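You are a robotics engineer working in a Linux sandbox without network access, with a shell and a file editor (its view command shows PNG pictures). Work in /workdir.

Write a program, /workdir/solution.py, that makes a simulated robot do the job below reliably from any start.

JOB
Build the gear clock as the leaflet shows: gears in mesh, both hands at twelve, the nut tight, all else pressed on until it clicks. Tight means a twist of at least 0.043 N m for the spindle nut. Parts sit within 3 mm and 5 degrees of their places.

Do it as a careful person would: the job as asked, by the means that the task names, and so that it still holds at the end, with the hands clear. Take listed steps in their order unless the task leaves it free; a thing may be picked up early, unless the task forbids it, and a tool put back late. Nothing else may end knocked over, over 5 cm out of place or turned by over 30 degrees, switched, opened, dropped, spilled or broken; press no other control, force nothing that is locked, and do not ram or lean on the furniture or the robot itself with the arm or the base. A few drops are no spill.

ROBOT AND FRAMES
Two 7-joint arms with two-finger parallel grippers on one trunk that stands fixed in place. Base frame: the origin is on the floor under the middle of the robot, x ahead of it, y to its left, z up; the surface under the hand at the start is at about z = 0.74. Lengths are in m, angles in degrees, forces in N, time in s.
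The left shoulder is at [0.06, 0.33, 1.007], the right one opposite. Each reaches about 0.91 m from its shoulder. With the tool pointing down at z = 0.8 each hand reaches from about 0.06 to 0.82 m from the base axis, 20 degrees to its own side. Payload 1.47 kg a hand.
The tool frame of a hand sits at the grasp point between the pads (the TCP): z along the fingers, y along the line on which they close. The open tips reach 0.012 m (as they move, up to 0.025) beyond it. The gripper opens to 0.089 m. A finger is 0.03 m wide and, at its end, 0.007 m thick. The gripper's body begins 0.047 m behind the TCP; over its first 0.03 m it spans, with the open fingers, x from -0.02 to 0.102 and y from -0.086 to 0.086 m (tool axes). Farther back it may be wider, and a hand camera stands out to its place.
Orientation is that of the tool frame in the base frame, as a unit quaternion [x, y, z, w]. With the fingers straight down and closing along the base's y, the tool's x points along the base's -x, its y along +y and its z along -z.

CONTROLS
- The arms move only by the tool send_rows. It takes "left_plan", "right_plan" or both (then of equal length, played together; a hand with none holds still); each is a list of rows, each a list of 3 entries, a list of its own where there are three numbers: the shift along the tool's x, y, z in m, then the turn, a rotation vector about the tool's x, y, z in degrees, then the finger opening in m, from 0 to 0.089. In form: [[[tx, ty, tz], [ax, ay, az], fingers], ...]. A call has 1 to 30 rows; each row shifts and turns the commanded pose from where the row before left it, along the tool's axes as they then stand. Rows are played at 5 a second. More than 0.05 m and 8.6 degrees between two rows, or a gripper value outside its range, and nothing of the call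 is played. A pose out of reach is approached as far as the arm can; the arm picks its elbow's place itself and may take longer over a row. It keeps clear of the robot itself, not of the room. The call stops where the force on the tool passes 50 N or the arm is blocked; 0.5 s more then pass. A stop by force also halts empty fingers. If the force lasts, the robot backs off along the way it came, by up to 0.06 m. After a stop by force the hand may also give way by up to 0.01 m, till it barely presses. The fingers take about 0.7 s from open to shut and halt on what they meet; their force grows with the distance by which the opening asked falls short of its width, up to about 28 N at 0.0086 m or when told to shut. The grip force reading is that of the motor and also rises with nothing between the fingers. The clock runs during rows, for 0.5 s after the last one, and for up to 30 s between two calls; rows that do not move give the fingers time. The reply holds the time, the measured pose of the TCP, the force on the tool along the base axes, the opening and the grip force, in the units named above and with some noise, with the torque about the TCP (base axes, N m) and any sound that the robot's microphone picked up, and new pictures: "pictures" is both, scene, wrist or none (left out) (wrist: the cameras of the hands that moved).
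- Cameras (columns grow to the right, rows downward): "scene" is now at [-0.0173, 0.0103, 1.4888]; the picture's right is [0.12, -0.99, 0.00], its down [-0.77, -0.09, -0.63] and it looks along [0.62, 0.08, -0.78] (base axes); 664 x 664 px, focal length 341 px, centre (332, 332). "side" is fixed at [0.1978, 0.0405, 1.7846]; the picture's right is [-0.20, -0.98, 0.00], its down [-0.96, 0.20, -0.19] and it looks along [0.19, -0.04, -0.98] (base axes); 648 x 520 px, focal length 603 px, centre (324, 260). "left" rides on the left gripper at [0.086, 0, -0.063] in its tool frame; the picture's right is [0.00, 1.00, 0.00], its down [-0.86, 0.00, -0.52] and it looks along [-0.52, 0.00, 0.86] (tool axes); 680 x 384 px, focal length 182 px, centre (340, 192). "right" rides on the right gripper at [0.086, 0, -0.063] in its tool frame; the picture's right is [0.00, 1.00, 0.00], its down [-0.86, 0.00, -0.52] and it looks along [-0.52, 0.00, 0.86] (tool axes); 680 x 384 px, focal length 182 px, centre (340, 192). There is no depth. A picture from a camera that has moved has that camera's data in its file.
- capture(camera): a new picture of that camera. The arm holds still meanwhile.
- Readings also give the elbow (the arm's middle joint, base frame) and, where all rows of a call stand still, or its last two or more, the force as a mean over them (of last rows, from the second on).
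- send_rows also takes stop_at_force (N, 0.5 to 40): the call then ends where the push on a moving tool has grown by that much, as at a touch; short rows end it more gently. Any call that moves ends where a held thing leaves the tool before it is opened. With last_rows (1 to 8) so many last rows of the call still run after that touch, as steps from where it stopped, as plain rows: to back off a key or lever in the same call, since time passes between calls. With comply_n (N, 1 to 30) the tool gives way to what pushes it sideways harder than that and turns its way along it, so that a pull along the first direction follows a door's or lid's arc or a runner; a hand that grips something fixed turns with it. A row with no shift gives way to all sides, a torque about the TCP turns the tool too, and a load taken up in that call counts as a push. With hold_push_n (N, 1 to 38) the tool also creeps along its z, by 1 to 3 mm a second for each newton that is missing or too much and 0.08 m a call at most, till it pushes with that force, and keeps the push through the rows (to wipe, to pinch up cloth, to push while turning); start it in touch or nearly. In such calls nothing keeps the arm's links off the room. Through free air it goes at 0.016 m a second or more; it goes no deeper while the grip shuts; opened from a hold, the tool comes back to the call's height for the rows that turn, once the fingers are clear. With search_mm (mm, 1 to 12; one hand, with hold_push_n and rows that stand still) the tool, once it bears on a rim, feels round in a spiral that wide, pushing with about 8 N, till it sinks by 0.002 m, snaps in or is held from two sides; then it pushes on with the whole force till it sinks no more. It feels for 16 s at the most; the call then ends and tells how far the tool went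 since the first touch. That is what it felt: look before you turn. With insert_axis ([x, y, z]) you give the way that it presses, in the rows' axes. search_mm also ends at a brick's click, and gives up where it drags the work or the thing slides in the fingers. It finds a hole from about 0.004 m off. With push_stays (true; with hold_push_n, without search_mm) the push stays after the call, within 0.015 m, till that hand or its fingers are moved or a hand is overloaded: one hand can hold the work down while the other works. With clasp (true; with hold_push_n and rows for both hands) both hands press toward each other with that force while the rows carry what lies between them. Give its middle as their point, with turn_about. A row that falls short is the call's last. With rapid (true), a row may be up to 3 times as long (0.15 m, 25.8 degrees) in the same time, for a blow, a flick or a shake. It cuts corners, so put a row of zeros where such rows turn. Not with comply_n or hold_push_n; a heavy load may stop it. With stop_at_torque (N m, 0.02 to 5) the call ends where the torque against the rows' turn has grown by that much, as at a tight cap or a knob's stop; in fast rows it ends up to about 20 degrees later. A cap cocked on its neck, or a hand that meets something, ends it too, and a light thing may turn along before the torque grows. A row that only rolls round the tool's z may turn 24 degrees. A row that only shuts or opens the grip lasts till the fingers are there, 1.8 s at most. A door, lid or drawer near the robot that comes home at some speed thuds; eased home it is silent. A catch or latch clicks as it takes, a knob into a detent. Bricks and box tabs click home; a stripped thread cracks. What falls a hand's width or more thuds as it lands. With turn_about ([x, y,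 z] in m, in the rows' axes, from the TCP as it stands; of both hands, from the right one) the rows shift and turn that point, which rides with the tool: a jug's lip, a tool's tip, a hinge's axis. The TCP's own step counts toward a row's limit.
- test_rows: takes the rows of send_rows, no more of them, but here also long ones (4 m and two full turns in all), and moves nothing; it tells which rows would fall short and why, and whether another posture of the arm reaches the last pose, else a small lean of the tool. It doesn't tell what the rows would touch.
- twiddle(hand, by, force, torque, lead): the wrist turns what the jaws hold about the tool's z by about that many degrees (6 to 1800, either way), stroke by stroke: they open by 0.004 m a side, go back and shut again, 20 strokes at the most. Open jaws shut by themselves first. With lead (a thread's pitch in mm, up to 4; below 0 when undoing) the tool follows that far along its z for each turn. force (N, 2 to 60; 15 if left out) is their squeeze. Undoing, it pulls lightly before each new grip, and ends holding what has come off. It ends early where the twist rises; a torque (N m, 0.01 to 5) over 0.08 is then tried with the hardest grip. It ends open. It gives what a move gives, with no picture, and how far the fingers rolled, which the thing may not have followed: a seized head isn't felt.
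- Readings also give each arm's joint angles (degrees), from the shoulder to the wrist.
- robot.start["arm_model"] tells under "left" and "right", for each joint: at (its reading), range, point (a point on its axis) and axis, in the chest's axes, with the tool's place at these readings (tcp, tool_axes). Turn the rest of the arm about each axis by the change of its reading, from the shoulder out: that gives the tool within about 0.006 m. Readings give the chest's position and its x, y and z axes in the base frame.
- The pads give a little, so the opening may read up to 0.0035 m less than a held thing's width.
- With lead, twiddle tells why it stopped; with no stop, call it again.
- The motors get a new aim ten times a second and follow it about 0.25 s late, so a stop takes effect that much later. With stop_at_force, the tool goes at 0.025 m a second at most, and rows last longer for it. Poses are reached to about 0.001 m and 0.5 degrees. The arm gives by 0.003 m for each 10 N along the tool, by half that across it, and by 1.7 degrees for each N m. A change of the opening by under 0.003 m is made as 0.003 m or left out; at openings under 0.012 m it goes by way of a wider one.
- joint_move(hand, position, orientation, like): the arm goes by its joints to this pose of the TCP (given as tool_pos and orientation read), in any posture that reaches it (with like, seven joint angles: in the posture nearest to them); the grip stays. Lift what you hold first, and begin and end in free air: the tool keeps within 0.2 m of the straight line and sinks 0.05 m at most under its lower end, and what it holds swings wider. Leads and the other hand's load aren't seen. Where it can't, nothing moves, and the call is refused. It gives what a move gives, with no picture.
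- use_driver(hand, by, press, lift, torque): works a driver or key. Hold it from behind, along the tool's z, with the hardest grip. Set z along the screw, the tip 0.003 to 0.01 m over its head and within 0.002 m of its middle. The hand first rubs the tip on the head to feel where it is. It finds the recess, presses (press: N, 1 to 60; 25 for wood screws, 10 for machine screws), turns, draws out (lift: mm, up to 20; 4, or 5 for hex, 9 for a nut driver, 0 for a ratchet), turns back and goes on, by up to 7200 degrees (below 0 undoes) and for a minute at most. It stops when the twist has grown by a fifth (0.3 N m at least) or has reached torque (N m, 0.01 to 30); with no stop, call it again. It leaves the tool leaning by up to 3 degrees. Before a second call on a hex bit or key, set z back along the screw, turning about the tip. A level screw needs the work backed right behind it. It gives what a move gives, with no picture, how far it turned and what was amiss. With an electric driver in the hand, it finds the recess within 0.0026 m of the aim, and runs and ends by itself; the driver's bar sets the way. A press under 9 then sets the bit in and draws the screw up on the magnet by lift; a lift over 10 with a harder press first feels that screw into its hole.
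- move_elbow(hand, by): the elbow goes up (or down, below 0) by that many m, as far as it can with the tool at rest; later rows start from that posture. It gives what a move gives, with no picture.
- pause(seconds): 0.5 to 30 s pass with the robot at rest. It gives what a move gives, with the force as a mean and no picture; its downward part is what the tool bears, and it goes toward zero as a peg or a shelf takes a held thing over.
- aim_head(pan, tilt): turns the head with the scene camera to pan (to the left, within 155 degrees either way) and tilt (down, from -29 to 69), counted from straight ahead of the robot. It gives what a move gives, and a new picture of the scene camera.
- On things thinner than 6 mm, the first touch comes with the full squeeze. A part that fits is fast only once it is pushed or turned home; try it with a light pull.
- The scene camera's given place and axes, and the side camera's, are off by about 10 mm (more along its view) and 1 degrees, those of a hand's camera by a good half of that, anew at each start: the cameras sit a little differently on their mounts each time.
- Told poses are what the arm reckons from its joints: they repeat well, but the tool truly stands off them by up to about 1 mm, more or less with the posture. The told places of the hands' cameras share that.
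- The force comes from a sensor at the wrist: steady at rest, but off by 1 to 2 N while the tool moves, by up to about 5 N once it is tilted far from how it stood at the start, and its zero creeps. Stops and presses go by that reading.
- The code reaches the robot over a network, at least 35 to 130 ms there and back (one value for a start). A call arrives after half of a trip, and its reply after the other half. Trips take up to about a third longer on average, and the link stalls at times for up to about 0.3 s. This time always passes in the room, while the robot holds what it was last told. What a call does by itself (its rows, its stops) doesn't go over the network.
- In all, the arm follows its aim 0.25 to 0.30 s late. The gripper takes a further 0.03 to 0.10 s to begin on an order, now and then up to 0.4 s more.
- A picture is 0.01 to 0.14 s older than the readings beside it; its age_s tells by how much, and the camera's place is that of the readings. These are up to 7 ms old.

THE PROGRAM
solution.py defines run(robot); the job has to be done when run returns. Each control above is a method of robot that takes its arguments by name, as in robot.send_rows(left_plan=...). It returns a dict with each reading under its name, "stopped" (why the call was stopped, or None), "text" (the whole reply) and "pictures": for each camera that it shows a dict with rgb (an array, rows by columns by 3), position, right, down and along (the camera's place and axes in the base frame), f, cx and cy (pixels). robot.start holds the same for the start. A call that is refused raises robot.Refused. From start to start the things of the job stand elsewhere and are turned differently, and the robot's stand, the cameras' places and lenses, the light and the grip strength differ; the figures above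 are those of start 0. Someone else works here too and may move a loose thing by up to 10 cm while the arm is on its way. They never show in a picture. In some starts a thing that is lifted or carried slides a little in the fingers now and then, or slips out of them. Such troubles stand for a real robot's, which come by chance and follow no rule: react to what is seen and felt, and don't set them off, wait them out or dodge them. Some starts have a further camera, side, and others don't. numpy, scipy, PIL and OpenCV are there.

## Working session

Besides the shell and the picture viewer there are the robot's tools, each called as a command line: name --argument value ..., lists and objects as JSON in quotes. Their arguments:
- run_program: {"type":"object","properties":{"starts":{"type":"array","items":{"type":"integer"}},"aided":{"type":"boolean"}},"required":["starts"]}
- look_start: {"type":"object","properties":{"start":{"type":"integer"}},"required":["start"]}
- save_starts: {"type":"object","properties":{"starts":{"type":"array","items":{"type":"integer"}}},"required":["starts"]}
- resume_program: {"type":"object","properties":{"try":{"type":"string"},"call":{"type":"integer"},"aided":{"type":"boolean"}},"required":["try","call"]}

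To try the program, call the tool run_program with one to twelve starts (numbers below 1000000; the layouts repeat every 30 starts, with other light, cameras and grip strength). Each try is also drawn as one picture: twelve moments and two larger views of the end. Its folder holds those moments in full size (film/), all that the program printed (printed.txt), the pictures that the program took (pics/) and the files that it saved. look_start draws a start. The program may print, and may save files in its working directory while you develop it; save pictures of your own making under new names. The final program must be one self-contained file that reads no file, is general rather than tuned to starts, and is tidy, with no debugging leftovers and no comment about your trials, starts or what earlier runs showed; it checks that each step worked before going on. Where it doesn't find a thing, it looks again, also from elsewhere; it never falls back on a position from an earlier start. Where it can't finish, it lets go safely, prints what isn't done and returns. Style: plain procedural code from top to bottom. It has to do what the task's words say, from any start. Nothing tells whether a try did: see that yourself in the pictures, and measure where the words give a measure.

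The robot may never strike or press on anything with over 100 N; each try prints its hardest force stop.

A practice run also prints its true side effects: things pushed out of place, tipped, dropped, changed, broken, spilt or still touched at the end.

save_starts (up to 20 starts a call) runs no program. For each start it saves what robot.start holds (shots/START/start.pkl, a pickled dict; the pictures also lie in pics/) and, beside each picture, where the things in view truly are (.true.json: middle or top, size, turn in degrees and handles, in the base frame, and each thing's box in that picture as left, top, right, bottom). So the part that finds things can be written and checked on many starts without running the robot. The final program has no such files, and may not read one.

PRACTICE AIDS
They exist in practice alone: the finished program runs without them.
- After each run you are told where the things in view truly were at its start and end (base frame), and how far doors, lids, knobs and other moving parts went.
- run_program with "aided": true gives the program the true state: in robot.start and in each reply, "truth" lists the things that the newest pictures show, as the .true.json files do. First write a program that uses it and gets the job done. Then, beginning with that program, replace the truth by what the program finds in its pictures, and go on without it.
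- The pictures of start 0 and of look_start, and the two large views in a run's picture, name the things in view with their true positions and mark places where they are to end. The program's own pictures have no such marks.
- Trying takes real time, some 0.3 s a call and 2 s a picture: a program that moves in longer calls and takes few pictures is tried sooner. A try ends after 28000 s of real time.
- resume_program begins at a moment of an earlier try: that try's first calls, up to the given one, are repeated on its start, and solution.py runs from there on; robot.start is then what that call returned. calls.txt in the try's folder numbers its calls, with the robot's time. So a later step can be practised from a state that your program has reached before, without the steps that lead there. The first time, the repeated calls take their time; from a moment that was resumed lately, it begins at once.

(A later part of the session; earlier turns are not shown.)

run_program --starts '[0]'

```text
start 0: the program ran to its end; ended at 167 s after 160 calls; force stops 0; side effects: none; picture: runs/005_start0/film.png
truly, at the start (base frame, m): clock plaque middle [0.419, 0.086, 0.764], turned 174.0 degrees; brass gear middle [0.368, 0.277, 0.752], turned 22.0 degrees; silver gear middle [0.366, 0.357, 0.752], turned -13.0 degrees; copper gear middle [0.448, 0.359, 0.752], turned 8.0 degrees; black gear middle [0.45, 0.277, 0.752], turned -20.0 degrees; red axle cap middle [0.35, 0.427, 0.752], turned -90.0 degrees; red axle cap middle [0.396, 0.427, 0.752], turned -90.0 degrees; red axle cap middle [0.442, 0.427, 0.752], turned -90.0 degrees; red axle cap middle [0.488, 0.427, 0.752], turned -90.0 degrees; hour pearl middle [0.366, -0.136, 0.753],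 turned -97.0 degrees; hour pearl middle [0.36, -0.188, 0.753], turned -97.0 degrees; hour pearl middle [0.354, -0.239, 0.753], turned -97.0 degrees; hour pearl middle [0.348, -0.291, 0.753], turned -97.0 degrees; cream rose stud middle [0.413, -0.196, 0.756], turned -97.0 degrees; pink rose stud middle [0.4, -0.311, 0.756], turned -97.0 degrees; brown rose stud middle [0.42, -0.138, 0.756], turned -97.0 degrees
truly, at the end (base frame, m): clock plaque middle [0.419, 0.086, 0.764], turned 174.0 degrees; brass gear middle [0.368, 0.277, 0.752], turned 22.0 degrees; silver gear middle [0.366, 0.357, 0.752], turned -13.0 degrees; copper gear middle [0.448, 0.359, 0.752], turned 8.0 degrees; black gear middle [0.45, 0.277, 0.752], turned -20.0 degrees; red axle cap middle [0.35, 0.427, 0.752], turned -90.0 degrees; red axle cap middle [0.396, 0.427, 0.752], turned -90.0 degrees; red axle cap middle [0.442, 0.427, 0.752], turned -90.0 degrees; red axle cap middle [0.488, 0.427, 0.752], turned -90.0 degrees; hour pearl middle [0.366, -0.136, 0.753], turned -97.0 degrees; hour pearl middle [0.36, -0.188, 0.753], turned -97.0 degrees; hour pearl middle [0.354, -0.239, 0.753], turned -97.0 degrees; hour pearl middle [0.348, -0.291, 0.753], turned -97.0 degrees; cream rose stud middle [0.413, -0.196, 0.756], turned -97.0 degrees; pink rose stud middle [0.4, -0.311, 0.756], turned -97.0 degrees; brown rose stud middle [0.42, -0.138, 0.756], turned -97.0 degrees
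 -0.06] gap 0.0889 0.0  
move right [ 486.3 -282.6  785.3] err [-0.5 -0.2  0.3] [-0.23  0.04  0.08] t 135.1 F [-0.1, 0.0, -0.4] [-0.01, -0.02, 0.02] gap 0.0889 0.1  
move right [ 429.9 -261.9  785.2] err [-0.5 -0.   0.2] [-0.23  0.04 -0.04] t 136.6 F [-0.2, 0.1, 0.1] [-0.03, -0.05, 0.0] gap 0.0889 0.2  
move right [ 449.3 -269.1  805.2] err [ 0.1 -0.4  0.2] [ 0.08 -0.03  0.1 ] t 138.6 F [0.3, 0.8, -0.7] [-0.13, -0.02, -0.06] gap 0.0889 0.0  
move right [ 480.4 -341.3  785.5] err [-0.4 -0.9  0.5] [0.04 0.23 0.08] t 140.6 F [-0.5, 0.0, 0.1] [-0.02, -0.08, 0.0] gap 0.0889 0.1  
move right [ 423.8 -320.5  785.2] err [-0.6 -0.6  0.2] [ 0.02  0.11 -0.04] t 142.1 F [0.0, -0.3, -0.2] [0.03, -0.01, 0.0] gap 0.0889 0.2  
move right [ 442.3 -326.8  804.9] err [-0.9 -0.1 -0.1] [-0.19 -0.1   0.16] t 144.2 F [0.2, 0.4, -0.3] [-0.08, 0.01, -0.03] gap 0.0889 0.2  
move right [ 440.  -217.1  784.9] err [-0.8  0.3 -0.1] [-0.13 -0.09 -0.04] t 146.2 F [0.0, 0.1, 0.0] [-0.01, -0.01, 0.0] gap 0.0889 0.2  
move right [ 383.7 -197.7  785.2] err [-0.7 -0.8  0.2] [-0.15 -0.21 -0.04] t 147.8 F [-0.2, 0.1, 0.1] [-0.03, -0.04, 0.0] gap 0.0889 0.1  
move right [ 402.3 -204.   805.1] err [-0.9 -0.3  0.1] [ 0.16  0.06 -0.12] t 149.7 F [0.1, 0.9, -0.3] [-0.13, 0.0, -0.06] gap 0.0889 0.0  
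move right [ 418.8 -200.6  900. ] err [-1.2 -0.6  0. ] [0.02 0.11 0.08] t 151.5 F [-0.1, 0.0, -0.1] [-0.02, -0.02, 0.01] gap 0.0889 0.0  
move right [ 419.  -200.7  899.7] err [-1.  -0.7 -0.3] [0.   0.   0.08] t 153.1 F [-0.2, 0.3, 0.2] [-0.05, -0.04, 0.0] gap 0.0889 0.0  
move right [ 419.  -200.7  899.8] err [-1.  -0.7 -0.2] [0.   0.   0.08] t 155.2 F [-0.3, 0.3, -0.1] [-0.05, -0.04, 0.0] gap 0.0598 0.1  
move right [ 419.  -200.7  899.8] err [-1.  -0.7 -0.2] [0.   0.   0.08] t 157.1 F [-0.4, 0.1, 0.1] [-0.03, -0.06, 0.0] gap 0.0399 0.1  
move right [ 419.  -200.7  899.8] err [-1.  -0.7 -0.2] [0.   0.   0.08] t 159.0 F [-0.2, -0.1, 0.1] [0.0, -0.04, 0.0] gap 0.0301 0.1  
move right [ 419.  -200.7  899.8] err [-1.  -0.7 -0.2] [0.   0.   0.08] t 161.1 F [-0.4, 0.1, 0.0] [-0.03, -0.06, 0.0] gap 0.0248 0.1  
move right [ 419.  -200.7  899.8] err [-1.  -0.7 -0.2] [0.   0.   0.08] t 163.0 F [-0.2, 0.0, 0.1] [0.0, -0.04, 0.01] gap 0.0199 0.1  
move right [ 419.  -200.7  899.8] err [-1.  -0.7 -0.2] [0.   0.   0.08] t 164.8 F [0.0, 0.1, -0.1] [-0.02, 0.0, 0.0] gap 0.0161 0.1  
move right [ 419.  -200.7  899.8] err [-1.  -0.7 -0.2] [0.   0.   0.08] t 166.5 F [-0.1, 0.2, 0.0] [-0.03, -0.02, 0.0] gap 0.0129 0.0
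```

```bash
cd /workdir; cat > dev/vis.py <<'E'
import numpy as np, cv2, pickle
from scipy.spatial.transform import Rotation as Rot
def axes(p):
    M=np.array([p['right'],p['down'],p['along']]).T
    U,_,V=np.linalg.svd(M); return U@V
def camera(p,cal=np.zeros(6)):
    R=axes(p)
    return dict(R=R@Rot.from_rotvec(cal[3:6]).as_matrix(),t=np.array(p['position'])+R@cal[:3],f=p['f']*(1+(cal[6] if len(cal)>6 else 0)),cx=p['cx']-0.5,cy=p['cy']-0.5,rgb=p['rgb'],k=cal[7] if len(cal)>7 else 0)
def proj(c,X):
    d=(X-c['t'])@c['R']
    x=d[...,:2]/d[...,2:]
    x=x*(1+c['k']*(x**2).sum(-1,keepdims=True))
    return x*c['f']+[c['cx'],c['cy']]
def rot2(a): return np.array([[np.cos(a),-np.sin(a),0],[np.sin(a),np.cos(a),0],[0,0,1]])
def rect(c,origin,yaw,hw,hh,res):
    xs=np.arange(-hw,hw,res); ys=np.arange(hh,-hh,-res)
    X,Y=np.meshgrid(xs,ys)
    P=np.stack([X,Y,0*X],-1)@rot2(yaw).T+origin
    uv=proj(c,P).astype('f4')
    return cv2.remap(c['rgb'],uv[...,0],uv[...,1],cv2.INTER_CUBIC)
E
python3 - <<'E'
import sys; sys.path.insert(0,'/workdir/dev')
from vis import *
L=pickle.load(open('/workdir/runs/005_start0/log.pkl','rb'))
P=[p for p in L if p['tag']=='plaque']
print(len(P))
im=rect(camera(P[0]),np.array([0.419,0.086,0.758]),np.radians(174),0.14,0.10,0.0002)
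cv2.imwrite('/workdir/dev/a.png',im[:,:,::-1])
E
```

```text
28
```

View /workdir/dev/a.png

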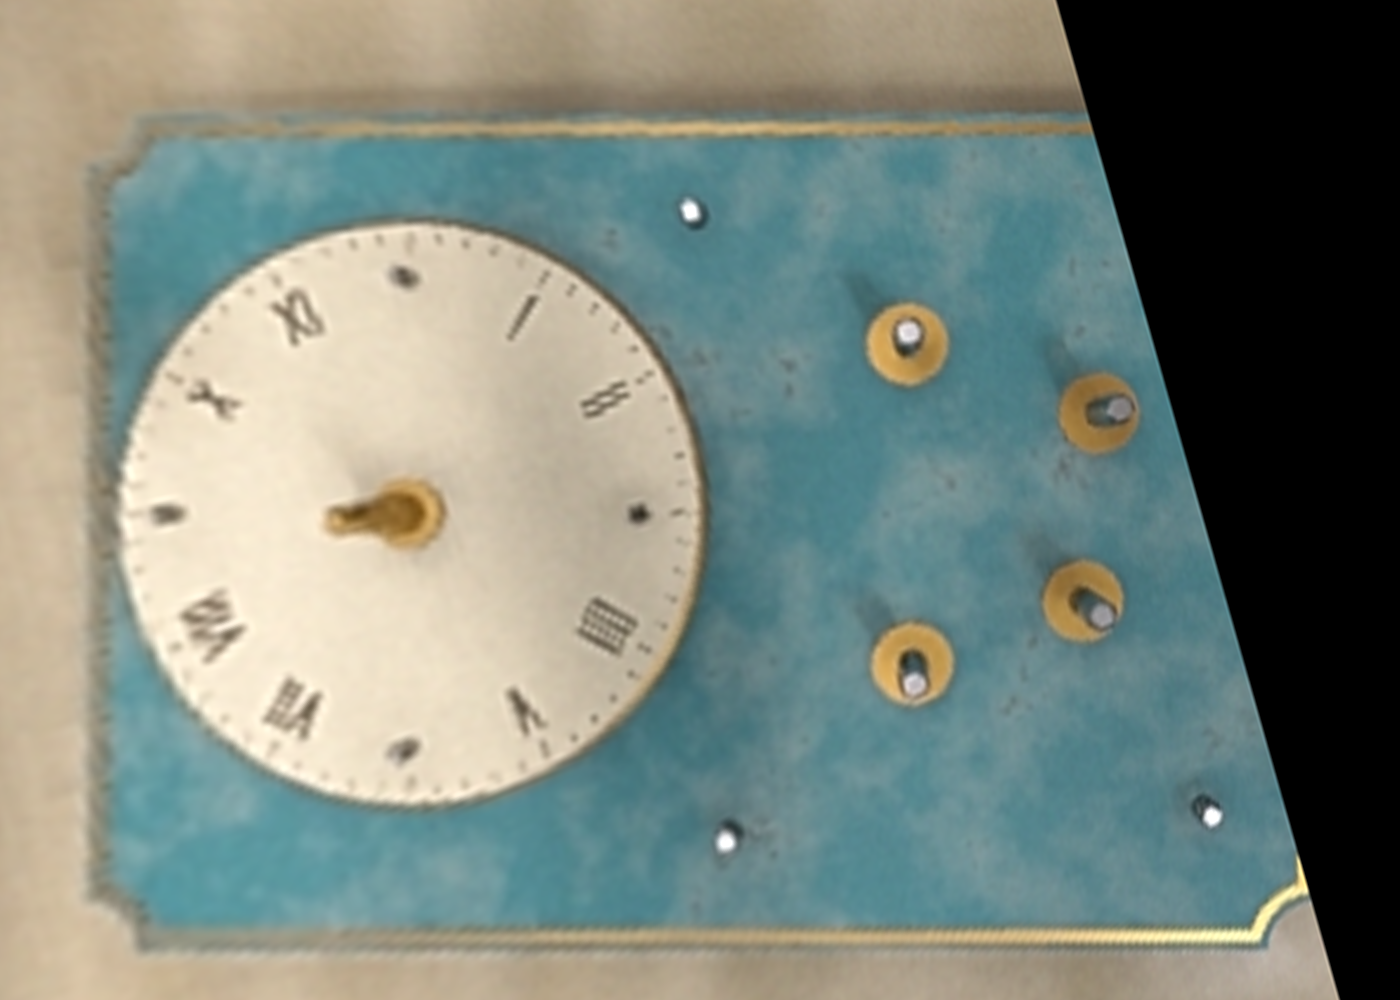

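```bash
cd /workdir; cat > dev/ba.py <<'E'
import sys; sys.path.insert(0,'/workdir/dev')
from vis import *
from scipy.optimize import least_squares
from scipy.ndimage import map_coordinates
from scipy.sparse import lil_matrix
L=pickle.load(open('/workdir/runs/005_start0/log.pkl','rb'))
P=[p for p in L if p['tag']=='plaque']
G=dict(bx=120.5,by=80.5,bz=0.3,dx=-60,dy=4,dr=59.5,dz=2,wr=8.1,wz=1.5,
 x0=39.4,y0=37.4,x1=77.8,y1=23.8,x2=74.8,y2=-14,x3=40.4,y3=-26.4)
keys=list(G)
def model(g):
    g=dict(zip(keys,g)); pts=[];nr=[];zz=[]
    def circ(x,y,r,z,n):
        a=np.arange(n)*2*np.pi/n; d=np.c_[np.cos(a),np.sin(a)]
        pts.append([x,y]+r*d);nr.append(d);zz.append(np.full(n,z))
    circ(g['dx'],g['dy'],g['dr'],g['dz'],120)
    for i in range(4): circ(g[f'x{i}'],g[f'y{i}'],g['wr'],g['wz'],32)
    for s in(-1,1):
        t=np.linspace(-108,108,70); pts.append(np.c_[t,0*t+s*g['by']]);nr.append(np.tile([0,-s],(70,1)));zz.append(np.full(70,g['bz']))
        t=np.linspace(-68,68,44); pts.append(np.c_[0*t+s*g['bx'],t]);nr.append(np.tile([-s,0],(44,1)));zz.append(np.full(44,g['bz']))
    return np.vstack(pts)/1000,np.vstack(nr).astype(float),np.concatenate(zz)/1000
def sil(c,g,pl):
    p,n,z=model(g); R=rot2(pl[3])
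    X=np.c_[p,0*z]@R.T+pl[:3]; N=np.c_[n,0*z]@R.T
    far=((X-c['t'])*N).sum(1)>0
    X[:,2]+=z*far
    return X,N
for p in P:
    f=p['rgb'].astype('f4'); p['ch']=cv2.GaussianBlur((f[...,0]-(f[...,1]+f[...,2])/2),(0,0),0.6); p['v']=f.max(2)
def measure(p,c,g,pl,rng):
    X,N=sil(c,g,pl); T=np.c_[-N[:,1],N[:,0],N[:,2]]
    u=proj(c,X); t=proj(c,X+1e-4*T)-u; n=np.c_[t[:,1],-t[:,0]]; n/=np.linalg.norm(n,axis=1,keepdims=True)
    n*=np.sign(((proj(c,X+1e-4*N)-u)*n).sum(1))[:,None]
    s=np.arange(-rng-1,rng+1.01,0.25)
    q=u[:,None]+s[None,:,None]*n[:,None]
    I=map_coordinates(p['ch'],[q[...,1],q[...,0]],order=1,mode='nearest')
    V=map_coordinates(p['v'],[q[...,1],q[...,0]],order=1,mode='nearest')
    D=I[:,:-4]-I[:,4:]; s=s[2:-2]
    k=D[:,2:-2].argmax(1)+2; i=np.arange(len(k))
    w=np.clip(D-0.5*D[i,k][:,None],0,None)*(abs(s[None]-s[k][:,None])<1.6)
    off=(w*s).sum(1)/(w.sum(1)+1e-9)
    depth=(X-c['t'])@c['R'][:,2]
    ok=(D[i,k]>10)&(V.min(1)>55)&(u[:,0]>5)&(u[:,0]<675)&(u[:,1]>5)&(u[:,1]<379)&(depth>0.02)&(depth<0.2)
    return ok,u+off[:,None]*n,n
nP=len(P); ng=len(keys)
def unpack(x):
    g=x[:ng]; pl=x[ng:ng+4]*[1e-3,1e-3,1e-3,np.pi/180]; sc=np.r_[[1e-3]*3,[np.pi/180]*3,1e-2,1e-2]
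    cal={'left':x[ng+4:ng+12]*sc,'right':x[ng+12:ng+20]*sc}
    dev=x[ng+20:].reshape(nP,6)*sc[:6]
    return g,pl,cal,dev
def cam_i(i,cal,dev): return camera(P[i],cal[P[i]['cam']]+np.r_[dev[i],0,0])
x=np.r_[[G[k] for k in keys],419,86,758,174,np.zeros(16+6*nP)]
if __name__=='__main__':
  # coarse: per picture shift search
  g,pl,cal,dev=unpack(x)
  for it,rng in enumerate((14,10,7,5,3,2,1.5,1.5)):
    g,pl,cal,dev=unpack(x)
    M=[measure(P[i],cam_i(i,cal,dev),g,pl,rng) for i in range(nP)]
    x0=x.copy()
    def res(x):
        g,pl,cal,dev=unpack(x); out=[]
        for i,(ok,e,n) in enumerate(M):
            c=cam_i(i,cal,dev); X,_=sil(c,g,pl)
            out.append(((proj(c,X[ok])-e[ok])*n[ok]).sum(1))
        return np.concatenate(out)
    for gn in range(3):
        r=res(x); J=np.zeros((len(r),len(x))); idx=np.cumsum([0]+[m[0].sum() for m in M])
        for j in range(ng+20):
            d=x.copy(); d[j]+=1e-3; J[:,j]=(res(d)-r)/1e-3
        for j in range(6):
            d=x.copy(); d[ng+20+j::6]+=1e-3; col=(res(d)-r)/1e-3
            for i in range(nP): J[idx[i]:idx[i+1],ng+20+6*i+j]=col[idx[i]:idx[i+1]]
        sg=max(0.3,rng/4); w=1/(1+(r/sg)**2)/sg**2*0.2
        pr=np.r_[np.full(ng,0.02 if it<3 else 5),[10,10,10,5],np.tile([6,6,6,1,1,1,1 if it>3 else .01,1 if it>3 else .01],2),np.tile([.5,.5,.5,.06,.06,.06],nP)]
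        mu=np.r_[[G[k] for k in keys],419,86,758,174,np.zeros(16+6*nP)]
        x=x-np.linalg.solve(J.T@(J*w[:,None])+np.diag(1/pr**2),J.T@(w*r)+(x-mu)/pr**2)
    print(rng,len(r),np.median(abs(r)),np.round(x[ng:ng+20],2))
  print(dict(zip(keys,np.round(x[:ng],2).tolist())))
  g,pl,cal,dev=unpack(x)
  for i in range(nP):
    R=axes(P[i]); print(P[i]['cam'],M[i][0].sum(),np.round(np.median(abs(r[idx[i]:idx[i+1]])),2),np.round(R@dev[i,:3]*1000,2),np.round(np.degrees(R@dev[i,3:]),2))
  np.save('/workdir/dev/ba.npy',x)
E
python3 dev/ba.py
```

```text
14 6786 0.762853276587674 [ 4.1829e+02  8.6620e+01  7.5780e+02  1.7404e+02 -4.9800e+00 -1.3400e+00
 -3.6000e+00 -5.0000e-01  4.0000e-02  9.0000e-02 -0.0000e+00 -0.0000e+00
  1.2100e+00 -2.3800e+00  8.7000e-01 -5.0000e-01 -1.6000e-01  5.5000e-01
  0.0000e+00 -0.0000e+00]
10 6919 0.4560933776941543 [ 4.1800e+02  8.6750e+01  7.5865e+02  1.7401e+02 -5.3500e+00 -5.5000e-01
 -4.4100e+00 -4.0000e-01  5.0000e-02  1.7000e-01  0.0000e+00 -0.0000e+00
  1.0700e+00 -1.9600e+00  2.0000e-01 -4.8000e-01 -1.2000e-01  5.6000e-01
  0.0000e+00  0.0000e+00]
7 7062 0.36398317672492364 [ 4.1780e+02  8.6780e+01  7.5876e+02  1.7402e+02 -5.4300e+00 -3.8000e-01
 -4.4300e+00 -3.6000e-01  7.0000e-02  1.7000e-01 -0.0000e+00 -0.0000e+00
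  1.1100e+00 -1.8000e+00  1.8000e-01 -4.4000e-01 -1.3000e-01  5.5000e-01
  0.0000e+00  0.0000e+00]
5 7191 0.15331455436432148 [ 4.1967e+02  8.6650e+01  7.5905e+02  1.7401e+02 -4.5900e+00 -1.4000e-01
 -4.6200e+00 -3.5000e-01 -1.7000e-01  1.0000e-02 -0.0000e+00  0.0000e+00
  4.6000e-01 -1.4700e+00  1.0000e-01 -3.7000e-01  7.0000e-02  6.7000e-01
 -0.0000e+00  0.0000e+00]
3 7211 0.13624920807009214 [ 4.1970e+02  8.6650e+01  7.5925e+02  1.7399e+02 -4.5600e+00  3.0000e-02
 -4.5700e+00 -3.3000e-01 -1.9000e-01  2.0000e-02 -2.2000e-01  1.0000e-02
  4.7000e-01 -1.2700e+00  2.7000e-01 -3.4000e-01  6.0000e-02  6.9000e-01
 -3.1000e-01  1.0000e-02]
2 7213 0.12854231218962317 [ 4.1970e+02  8.6640e+01  7.5925e+02  1.7398e+02 -4.5300e+00 -2.0000e-02
 -4.6100e+00 -3.5000e-01 -2.0000e-01  3.0000e-02 -1.9000e-01  1.0000e-02
  4.9000e-01 -1.3000e+00  2.5000e-01 -3.5000e-01  5.0000e-02  7.1000e-01
 -3.0000e-01  4.0000e-02]
1.5 7212 0.12187280487164862 [ 4.1969e+02  8.6640e+01  7.5925e+02  1.7397e+02 -4.5200e+00 -6.0000e-02
 -4.6300e+00 -3.6000e-01 -2.1000e-01  3.0000e-02 -1.6000e-01  1.0000e-02
  5.0000e-01 -1.3300e+00  2.3000e-01 -3.6000e-01  4.0000e-02  7.1000e-01
 -2.9000e-01  5.0000e-02]
1.5 7213 0.12173216373693593 [ 4.1969e+02  8.6640e+01  7.5925e+02  1.7397e+02 -4.5200e+00 -6.0000e-02
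 -4.6300e+00 -3.6000e-01 -2.1000e-01  3.0000e-02 -1.6000e-01  1.0000e-02
  5.0000e-01 -1.3300e+00  2.2000e-01 -3.6000e-01  4.0000e-02  7.1000e-01
 -2.9000e-01  5.0000e-02]
{'bx': 120.5, 'by': 80.41, 'bz': -4.2, 'dx': -57.9, 'dy': 3.94, 'dr': 59.34, 'dz': 2.27, 'wr': 8.01, 'wz': 1.04, 'x0': 42.03, 'y0': 37.95, 'x1': 80.62, 'y1': 23.94, 'x2': 77.33, 'y2': -14.03, 'x3': 42.96, 'y3': -26.55}
left 202 0.08 [-0.05 -0.39  0.23] [-0.02  0.   -0.  ]
left 335 0.11 [ 0.23 -0.27 -0.4 ] [-0.    0.03 -0.01]
left 213 0.14 [ 0.17 -0.38 -0.13] [-0.02 -0.   -0.01]
left 247 0.14 [-0.13 -0.37  0.14] [-0.02  0.01  0.04]
left 384 0.17 [ 0.04 -0.27 -0.2 ] [-0.01 -0.02  0.03]
left 291 0.08 [ 0.19 -0.24  0.18] [-0.    0.03 -0.01]
left 168 0.08 [-0.02 -0.48 -0.14] [-0.03  0.01  0.02]
left 256 0.09 [-0.23 -0.29 -0.13] [0.03 0.01 0.  ]
left 348 0.14 [-0.26 -0.09  0.06] [ 0.01 -0.   -0.01]
left 143 0.22 [ 0.05 -0.39 -0.16] [-0.02  0.   -0.01]
left 225 0.1 [-0.3  -0.49 -0.25] [-0.01  0.03  0.01]
left 331 0.1 [-0.3  -0.47  0.04] [-0.01  0.03  0.02]
left 235 0.13 [-0.01 -0.29  0.25] [ 0.02 -0.01 -0.01]
left 283 0.15 [-0.18 -0.14  0.09] [-0.01  0.03 -0.05]
left 229 0.12 [ 0.34 -0.38  0.19] [ 0.01  0.03 -0.01]
left 172 0.12 [-0.01 -0.47  0.23] [-0.02 -0.   -0.  ]
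right 216 0.1 [0.05 0.28 0.29] [ 0.01 -0.01 -0.01]
right 326 0.12 [ 0.53  0.58 -0.14] [0.02 0.04 0.01]
right 196 0.15 [0.22 0.44 0.13] [ 0. -0. -0.]
right 240 0.13 [0.25 0.16 0.06] [ 0.01 -0.01 -0.05]
right 367 0.19 [ 0.27  0.43 -0.3 ] [-0.01 -0.03  0.  ]
right 259 0.1 [0.39 0.56 0.27] [0.   0.05 0.03]
right 207 0.08 [ 0.31  0.11 -0.3 ] [ 0.01 -0.01  0.01]
right 276 0.11 [-0.29  0.67 -0.01] [-0.   -0.01 -0.01]
right 374 0.18 [-0.5   0.69 -0.12] [-0.    0.01  0.04]
right 151 0.17 [0.11 0.11 0.19] [ 0.01 -0.    0.  ]
right 224 0.1 [-0.27  0.65 -0.02] [ 0.01  0.02 -0.  ]
right 315 0.11 [-0.59  0.74 -0.03] [ 0.01  0.02 -0.02]
```

```bash
cd /workdir; cat > dev/ba_view.py <<'E'
import sys; sys.path.insert(0,'/workdir/dev')
from ba import *
x=np.load('/workdir/dev/ba.npy'); g,pl,cal,dev=unpack(x)
ims=[]
for i in (1,4,13,12):
    c=cam_i(i,cal,dev); s=3
    im=cv2.resize(P[i]['rgb'],None,fx=s,fy=s,interpolation=cv2.INTER_CUBIC)
    X,_=sil(c,g,pl)
    for u in proj(c,X):
        if abs(u).max()<2000: cv2.circle(im,tuple(np.round((u+0.5)*s-0.5).astype(int).tolist()),1,(255,0,0),-1)
    ims.append(im[0:700,540:1500][::-1,::-1])
cv2.imwrite('/workdir/dev/a.png',np.vstack([np.hstack(ims[:2]),np.hstack(ims[2:])])[:,:,::-1])
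E
python3 dev/ba_view.py
```

```text
(no output)
```

View /workdir/dev/a.png

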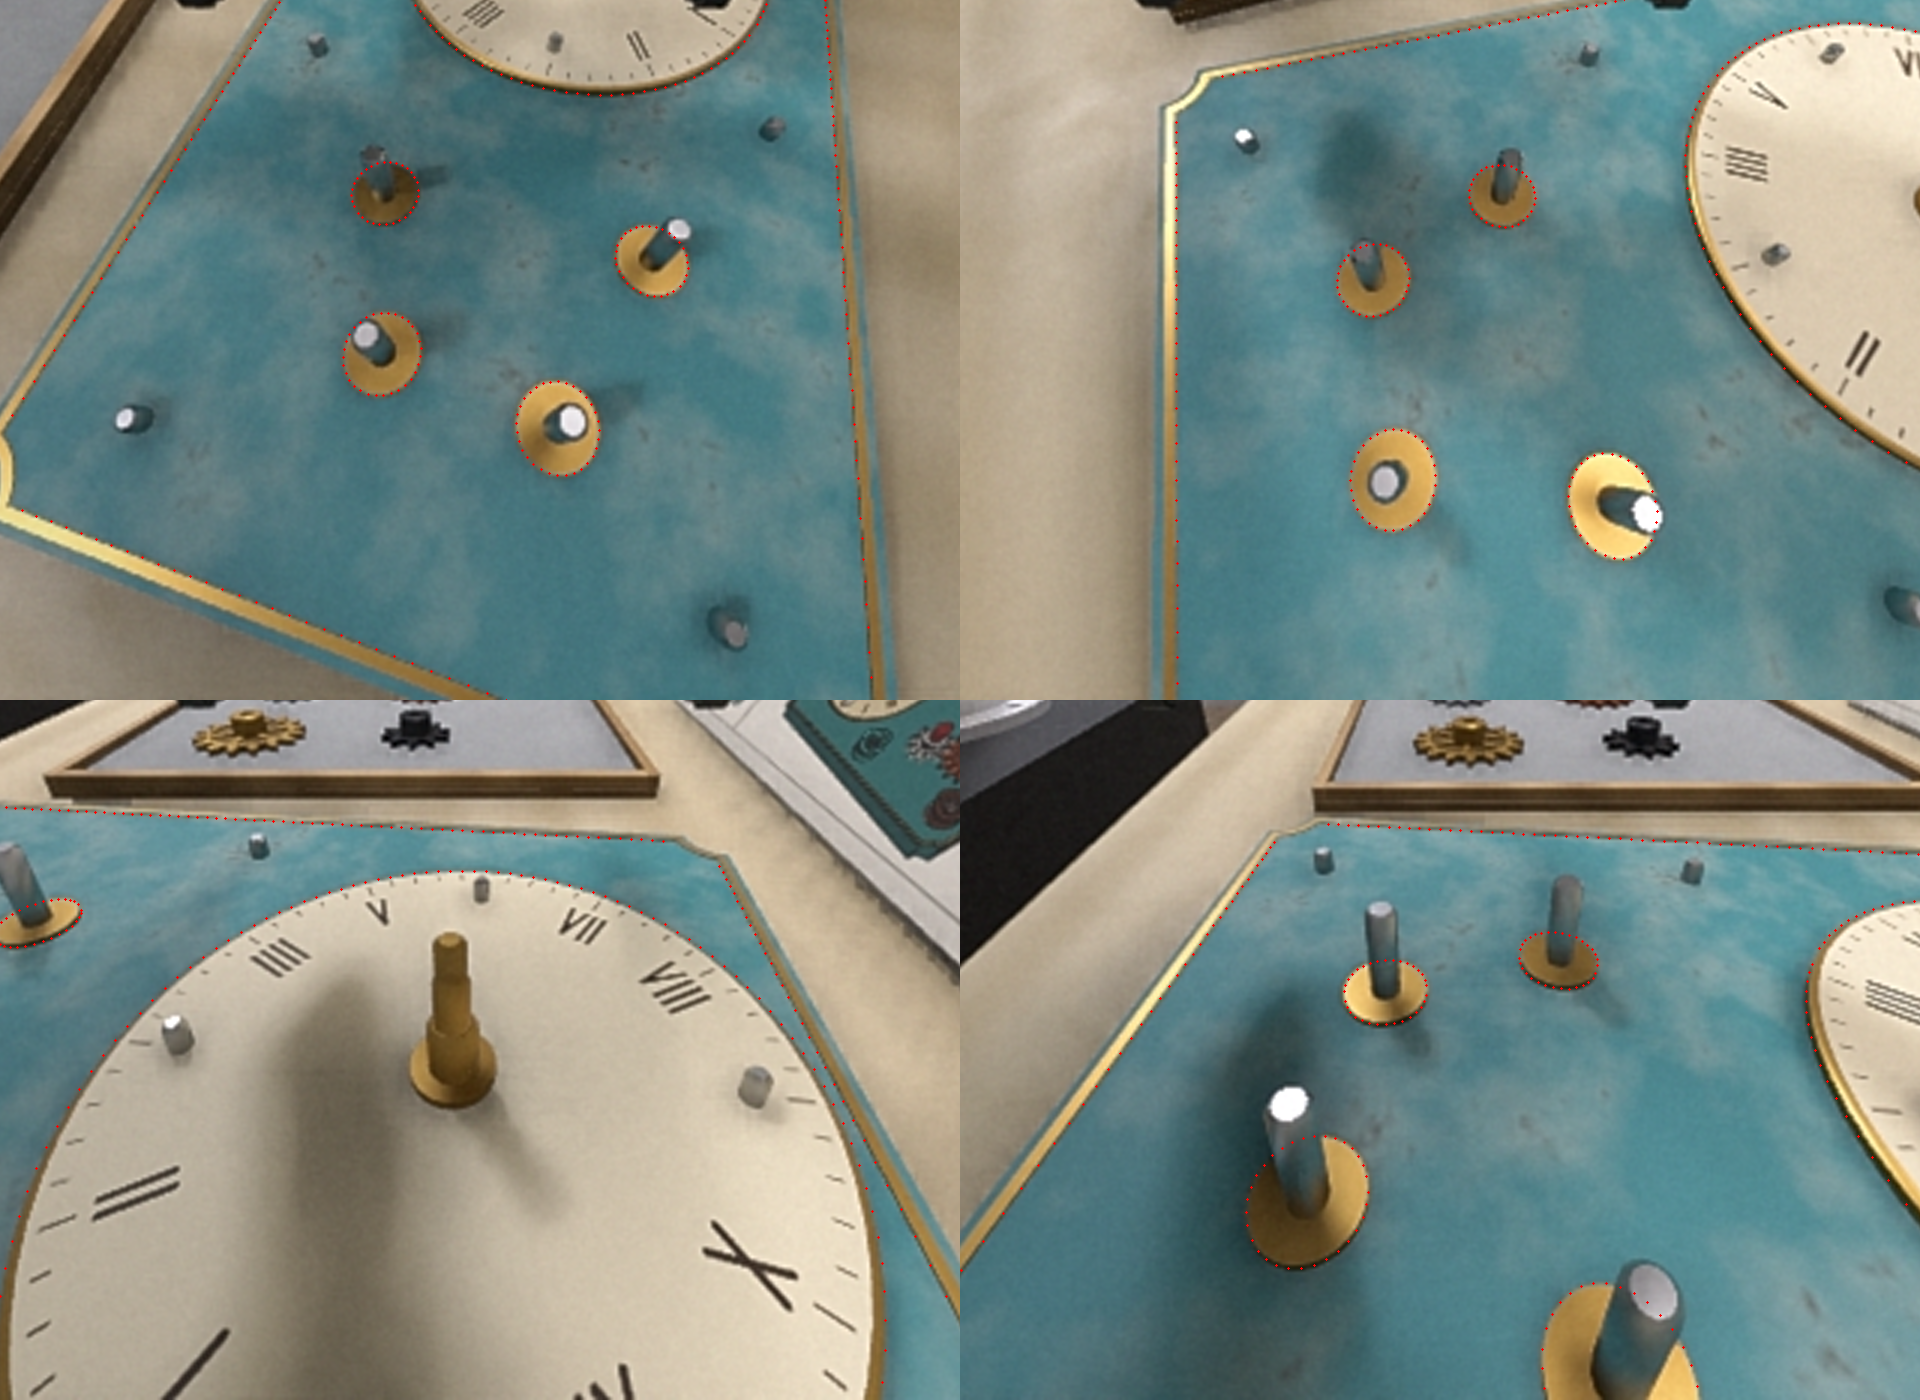

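```bash
cd /workdir; sed -i 's/bz=0.3/bz=0.0/; s/zz.append(np.full(70,g\[.bz.\]))/zz.append(np.zeros(70))/; s/zz.append(np.full(44,g\[.bz.\]))/zz.append(np.zeros(44))/; s/dx=-60/dx=-58/; s/x0=39.4/x0=42/; s/x1=77.8/x1=80.6/; s/x2=74.8/x2=77.3/; s/x3=40.4/x3=43/' dev/ba.py; python3 dev/ba.py | grep -A4 '^1.5' | tail -5
cat > dev/fitgeo.py <<'E'
import sys; sys.path.insert(0,'/workdir/dev')
from ba import *
np.set_printoptions(suppress=True,linewidth=200)
x=np.load('/workdir/dev/ba.npy'); g,pl,cal,dev=unpack(x)
PC=[cam_i(i,cal,dev) for i in range(nP)]
def hull_pts(c,base,prof,n=48):
    a=np.arange(n)*2*np.pi/n
    X=np.concatenate([base+np.c_[r*np.cos(a),r*np.sin(a),0*a+z]/1000 for r,z in prof])
    return proj(c,X)
def edges(c,base,prof,rng):
    u=hull_pts(c,base,prof)
    if not np.isfinite(u).all() or u.min()<5 or u[:,0].max()>675 or u[:,1].max()>379 or ((base-c['t'])@c['R'][:,2])<0.02: return None
    H=cv2.convexHull(u.astype('f4'))[:,0].astype(float); H2=np.roll(H,-1,0); l=np.linalg.norm(H2-H,axis=1); cs=np.r_[0,np.cumsum(l)]
    t=np.arange(0,cs[-1],1.0); k=np.searchsorted(cs,t,'right')-1
    d=(H2-H)[k]/l[k,None]; q=H[k]+d*(t-cs[k])[:,None]; n=np.c_[d[:,1],-d[:,0]]
    n*=np.sign(((q-H.mean(0))*n).sum(1))[:,None]
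    s=np.arange(-rng-1,rng+1.01,0.25); Q=q[:,None]+s[None,:,None]*n[:,None]
    if 'sm' not in c: c['sm']=cv2.GaussianBlur(c['rgb'].astype('f4'),(0,0),0.5)
    I=np.stack([map_coordinates(c['sm'][...,j],[Q[...,1],Q[...,0]],order=1,mode='nearest') for j in range(3)],-1)
    D=np.linalg.norm(I[:,:-4]-I[:,4:],axis=-1); s=s[2:-2]
    k=(D*np.exp(-s**2/2/rng**2))[:,2:-2].argmax(1)+2; i=np.arange(len(k))
    w=np.clip(D-0.6*D[i,k][:,None],0,None)*(abs(s[None]-s[k][:,None])<1.1)
    off=(w*s).sum(1)/(w.sum(1)+1e-9); ok=D[i,k]>10
    return (q+off[:,None]*n)[ok],n[ok]
def fit(cams,f,p0,maxd=0.13,rngs=(3,2,1.5,1.2,1.2),perview=False):
    p=np.array(p0,float)
    cams=[c for c in cams if np.linalg.norm(f(p)[0]-c['t'])<maxd]
    for rng in rngs:
        M=[(c,edges(c,*f(p),rng)) for c in cams]; M=[(c,m) for c,m in M if m is not None and len(m[0])>5]
        def res(p):
            b,pr=f(p)
            return np.concatenate([(e*n).sum(1)-(hull_pts(c,b,pr)@n.T).max(0) for c,(e,n) in M]+[(p-p0)*0.2])
        o=least_squares(res,p,loss='cauchy',f_scale=0.3,diff_step=None); p=o.x
    return p,np.median(abs(o.fun)),len(M)
def onpl(x,y,z=0): return pl[:3]+rot2(pl[3])@np.array([x,y,z])/1000
if __name__=='__main__':
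    for name,(a,b) in dict(cream=(-1,64),teal=(6,-61),brown=(102,-56),pink=(103,60)).items():
        p,e,n=fit(PC,lambda p:(onpl(p[0],p[1]),[(p[2],0),(p[2],p[3]-0.6),(p[2]-.5,p[3])]),[a,b,2.5,6]); print(name,p.round(2),round(e,2),n)
    for name,(a,b) in dict(p12=(-58,51),p3=(-11,4),p6=(-58,-43),p9=(-105,4)).items():
        p,e,n=fit(PC,lambda p:(onpl(p[0],p[1]),[(p[2],2),(p[2],p[3]-0.6),(p[2]-.5,p[3])]),[a,b,2,7]); print(name,p.round(2),round(e,2),n)
    for i in range(4):
        a,b=g[8+1+2*i:8+3+2*i]
        p,e,n=fit(PC,lambda p:(onpl(p[0],p[1]),[(p[2],1),(p[2],p[3]-0.6),(p[2]-.5,p[3])]),[a,b,2.7,20]); print('axle',np.round([a,b],2),p.round(2),round(e,2),n)
    c=PC[13]; 
    ims=[]
    for c,pt in ((PC[13],onpl(-58,4)),(PC[15],onpl(-58,4)),(PC[12],onpl(42,38)),(PC[14],onpl(80.6,24))):
        v=pt-c['t']; v[2]=0; v/=np.linalg.norm(v); side=np.array([v[1],-v[0],0])
        A,B=np.meshgrid(np.arange(-12,12,.05),np.arange(38,-6,-.05))
        uv=proj(c,pt+(A[...,None]*side+B[...,None]*[0,0,1.])/1000).astype('f4')
        im=cv2.remap(c['rgb'],uv[...,0],uv[...,1],cv2.INTER_CUBIC)
        for z in range(-5,38): cv2.line(im,(0,(38-z)*20),(30 if z%5==0 else 10,(38-z)*20),(255,0,0)); 
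        for z in range(0,38,5): cv2.putText(im,str(z),(32,(38-z)*20+5),0,.5,(255,0,0)); im[(38-z)*20,::8]=(255,0,0)
        im[::8,240]=(255,0,0)
        d=pt-c['t']; print('elev',np.degrees(np.arctan2(-d[2],np.hypot(*d[:2]))))
        ims.append(im)
    cv2.imwrite('/workdir/dev/a.png',np.hstack(ims)[:,:,::-1])
E
python3 dev/fitgeo.py
```

```text
1.5 7211 0.12348565486071351 [ 4.1968e+02  8.6660e+01  7.5913e+02  1.7398e+02 -4.5300e+00 -2.0000e-02
 -4.4800e+00 -3.3000e-01 -2.0000e-01  3.0000e-02 -2.6000e-01  4.0000e-02
  5.0000e-01 -1.3400e+00  2.6000e-01 -3.5000e-01  5.0000e-02  7.0000e-01
 -2.9000e-01  5.0000e-02]
{'bx': 120.56, 'by': 80.46, 'bz': 0.0, 'dx': -57.93, 'dy': 3.94, 'dr': 59.36, 'dz': 2.31, 'wr': 8.0, 'wz': 1.13, 'x0': 42.04, 'y0': 37.95, 'x1': 80.63, 'y1': 23.95, 'x2': 77.34, 'y2': -14.02, 'x3': 42.96, 'y3': -26.55}
cream [-1.  64.   2.5  6. ] 0.0 0
teal [  6.  -61.    2.5   6. ] 0.0 0
brown [101.95 -55.38   2.42   5.46] 0.09 1
pink [103.   60.    2.5   6. ] 0.0 0
p12 [-57.9   50.97   1.93   7.66] 0.19 4
p3 [-10.88   4.01   1.93   7.97] 0.16 7
p6 [-57.9  -42.89   1.85   6.81] 0.3 6
p9 [-104.95    3.96    1.93    7.74] 0.21 3
axle [42.04 37.95] [42.08 37.89  2.89 18.69] 0.19 3
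axle [80.63 23.95] [80.65 23.92  2.95 19.71] 0.21 9
axle [ 77.34 -14.02] [ 77.31 -13.96   2.89  20.07] 0.15 10
axle [ 42.96 -26.55] [ 42.95 -26.45   2.87  18.21] 0.17 7
elev 53.632462444759234
elev 51.294791947603066
elev 69.71039583300183
elev 58.1739808301419
```

View /workdir/dev/a.png

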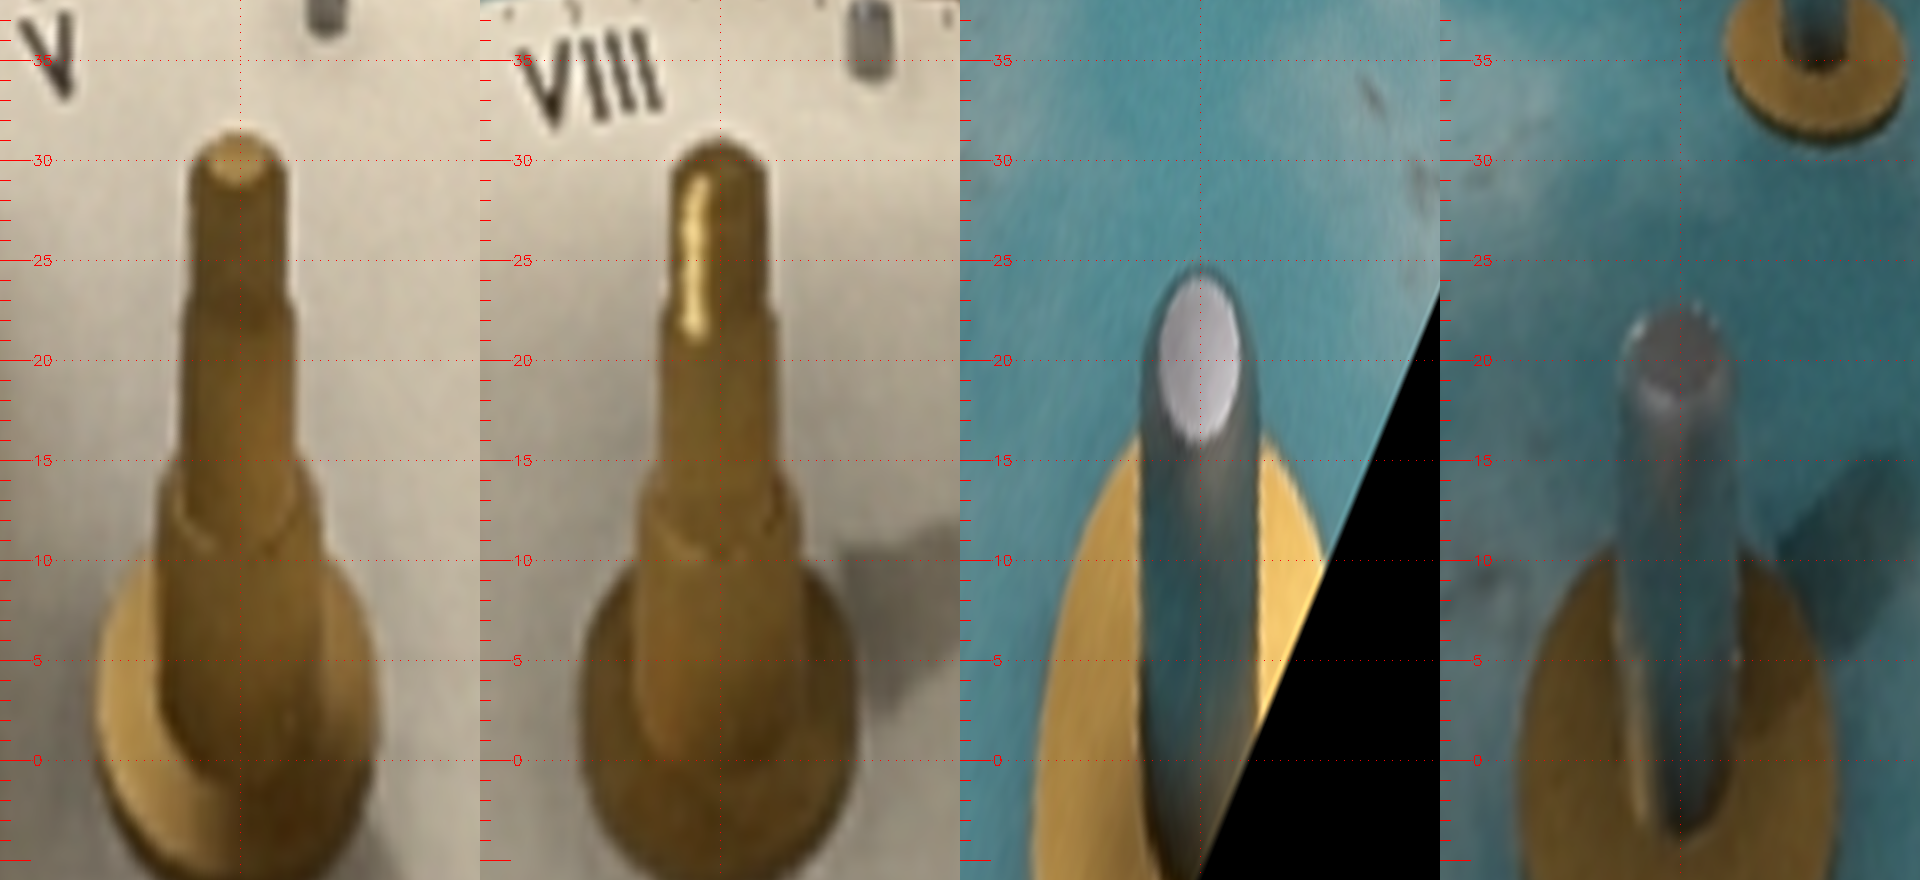

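```bash
cd /workdir; cat > dev/fitgeo2.py <<'E'
from fitgeo import *
for name,(a,b) in dict(cream=(-0.3,64),teal=(6,-60),brown=(102,-55.4),pink=(103,58)).items():
    p,e,n=fit(PC,lambda p:(onpl(p[0],p[1]),[(p[2],0),(p[2],p[3]-0.8),(p[2]-.7,p[3])]),[a,b,2.5,6],maxd=0.19,rngs=(5,4,3,2,1.5,1.2,1.2)); print(name,p.round(2),round(e,2),n)
Q=[p for p in L if p['tag']=='parts']
QC=[camera(p,cal[p['cam']]) for p in Q]
print(len(Q))
def W(p): return np.array(p[:3])/1000
dome=lambda r,h,d,k=1:[(r,0)]+[(r*np.cos(a)**k,h-d+d*np.sin(a)**k) for a in np.linspace(0,np.pi/2-.01,8)]
res={}
for name,p0,cams,f in [
 ('cap',[396,427,746,6.5,12,4],QC[12:15],lambda p:(W(p),dome(*p[3:6]))),
 ('pearl',[360,-188,746,6,14,5],QC[36:39],lambda p:(W(p),dome(*p[3:6]))),
 ('hour',[478,-145,746,8,9],QC[15:21],lambda p:(W(p),[(p[3],0),(p[3],p[4])])),
 ('minute',[472,-195,746,6.5,9],QC[15:24],lambda p:(W(p),[(p[3],0),(p[3],p[4])])),
 ('nut',[467,-245,746,6.5,10],QC[18:24],lambda p:(W(p),[(p[3],0),(p[3],p[4])]))]:
    p,e,n=fit(cams,f,p0,maxd=0.16,rngs=(14,10,7,5,4,3,2,1.5,1.2,1.2)); print(name,p.round(2),round(e,2),n); res[name]=p
def side(c,pt,hw=16):
    v=pt-c['t']; d=v/np.linalg.norm(v); v[2]=0; v/=np.linalg.norm(v); side=np.array([v[1],-v[0],0]); up=np.cross(side,d)
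    A,B=np.meshgrid(np.linspace(-hw,hw,380),np.linspace(hw,-hw,380))
    uv=proj(c,pt+(A[...,None]*side+B[...,None]*up)/1000).astype('f4')
    im=cv2.remap(c['rgb'],uv[...,0],uv[...,1],cv2.INTER_CUBIC)
    im=(255*(im/255)**0.7).astype('u1')
    cv2.putText(im,'el %.0f hw %d'%(np.degrees(np.arcsin(-d[2])),hw),(5,15),0,.5,(255,0,0))
    return im
T=[(0,[368,277],30),(9,[450,277],20),(12,[396,427],12),(15,res['hour'][:2],25),(18,res['minute'][:2],25),(21,res['nut'][:2],12),(24,[420,-138],20),(27,[413,-196],20),(30,[406,-253],20),(36,[360,-188],12)]
ims=[np.vstack([side(QC[i+k],np.r_[xy,752]/1000,hw) for k in (0,2)]) for i,xy,hw in T]
cv2.imwrite('/workdir/dev/a.png',np.vstack([np.hstack(ims[:5]),np.hstack(ims[5:])])[:,:,::-1])
E
cd dev; python3 fitgeo2.py
```

```text
cream [-0.89 63.84  2.53  4.73] 0.23 11
teal [  6.06 -60.81   2.52   4.74] 0.22 14
brown [101.85 -55.6    2.43   5.34] 0.23 9
pink [101.81  56.66   2.54   0.8 ] 0.21 7
39
cap [396.43 428.   745.98   6.41  12.12   4.16] 0.12 3
pearl [ 359.46 -187.97  745.39    6.07   12.93    4.58] 0.19 3
hour [ 484.86 -150.18  745.43    8.36    9.17] 0.39 6
minute [ 474.44 -198.35  745.79    1.81   14.8 ] 0.7 9
nut [ 466.47 -245.51  754.51    6.13    2.18] 0.27 6
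```

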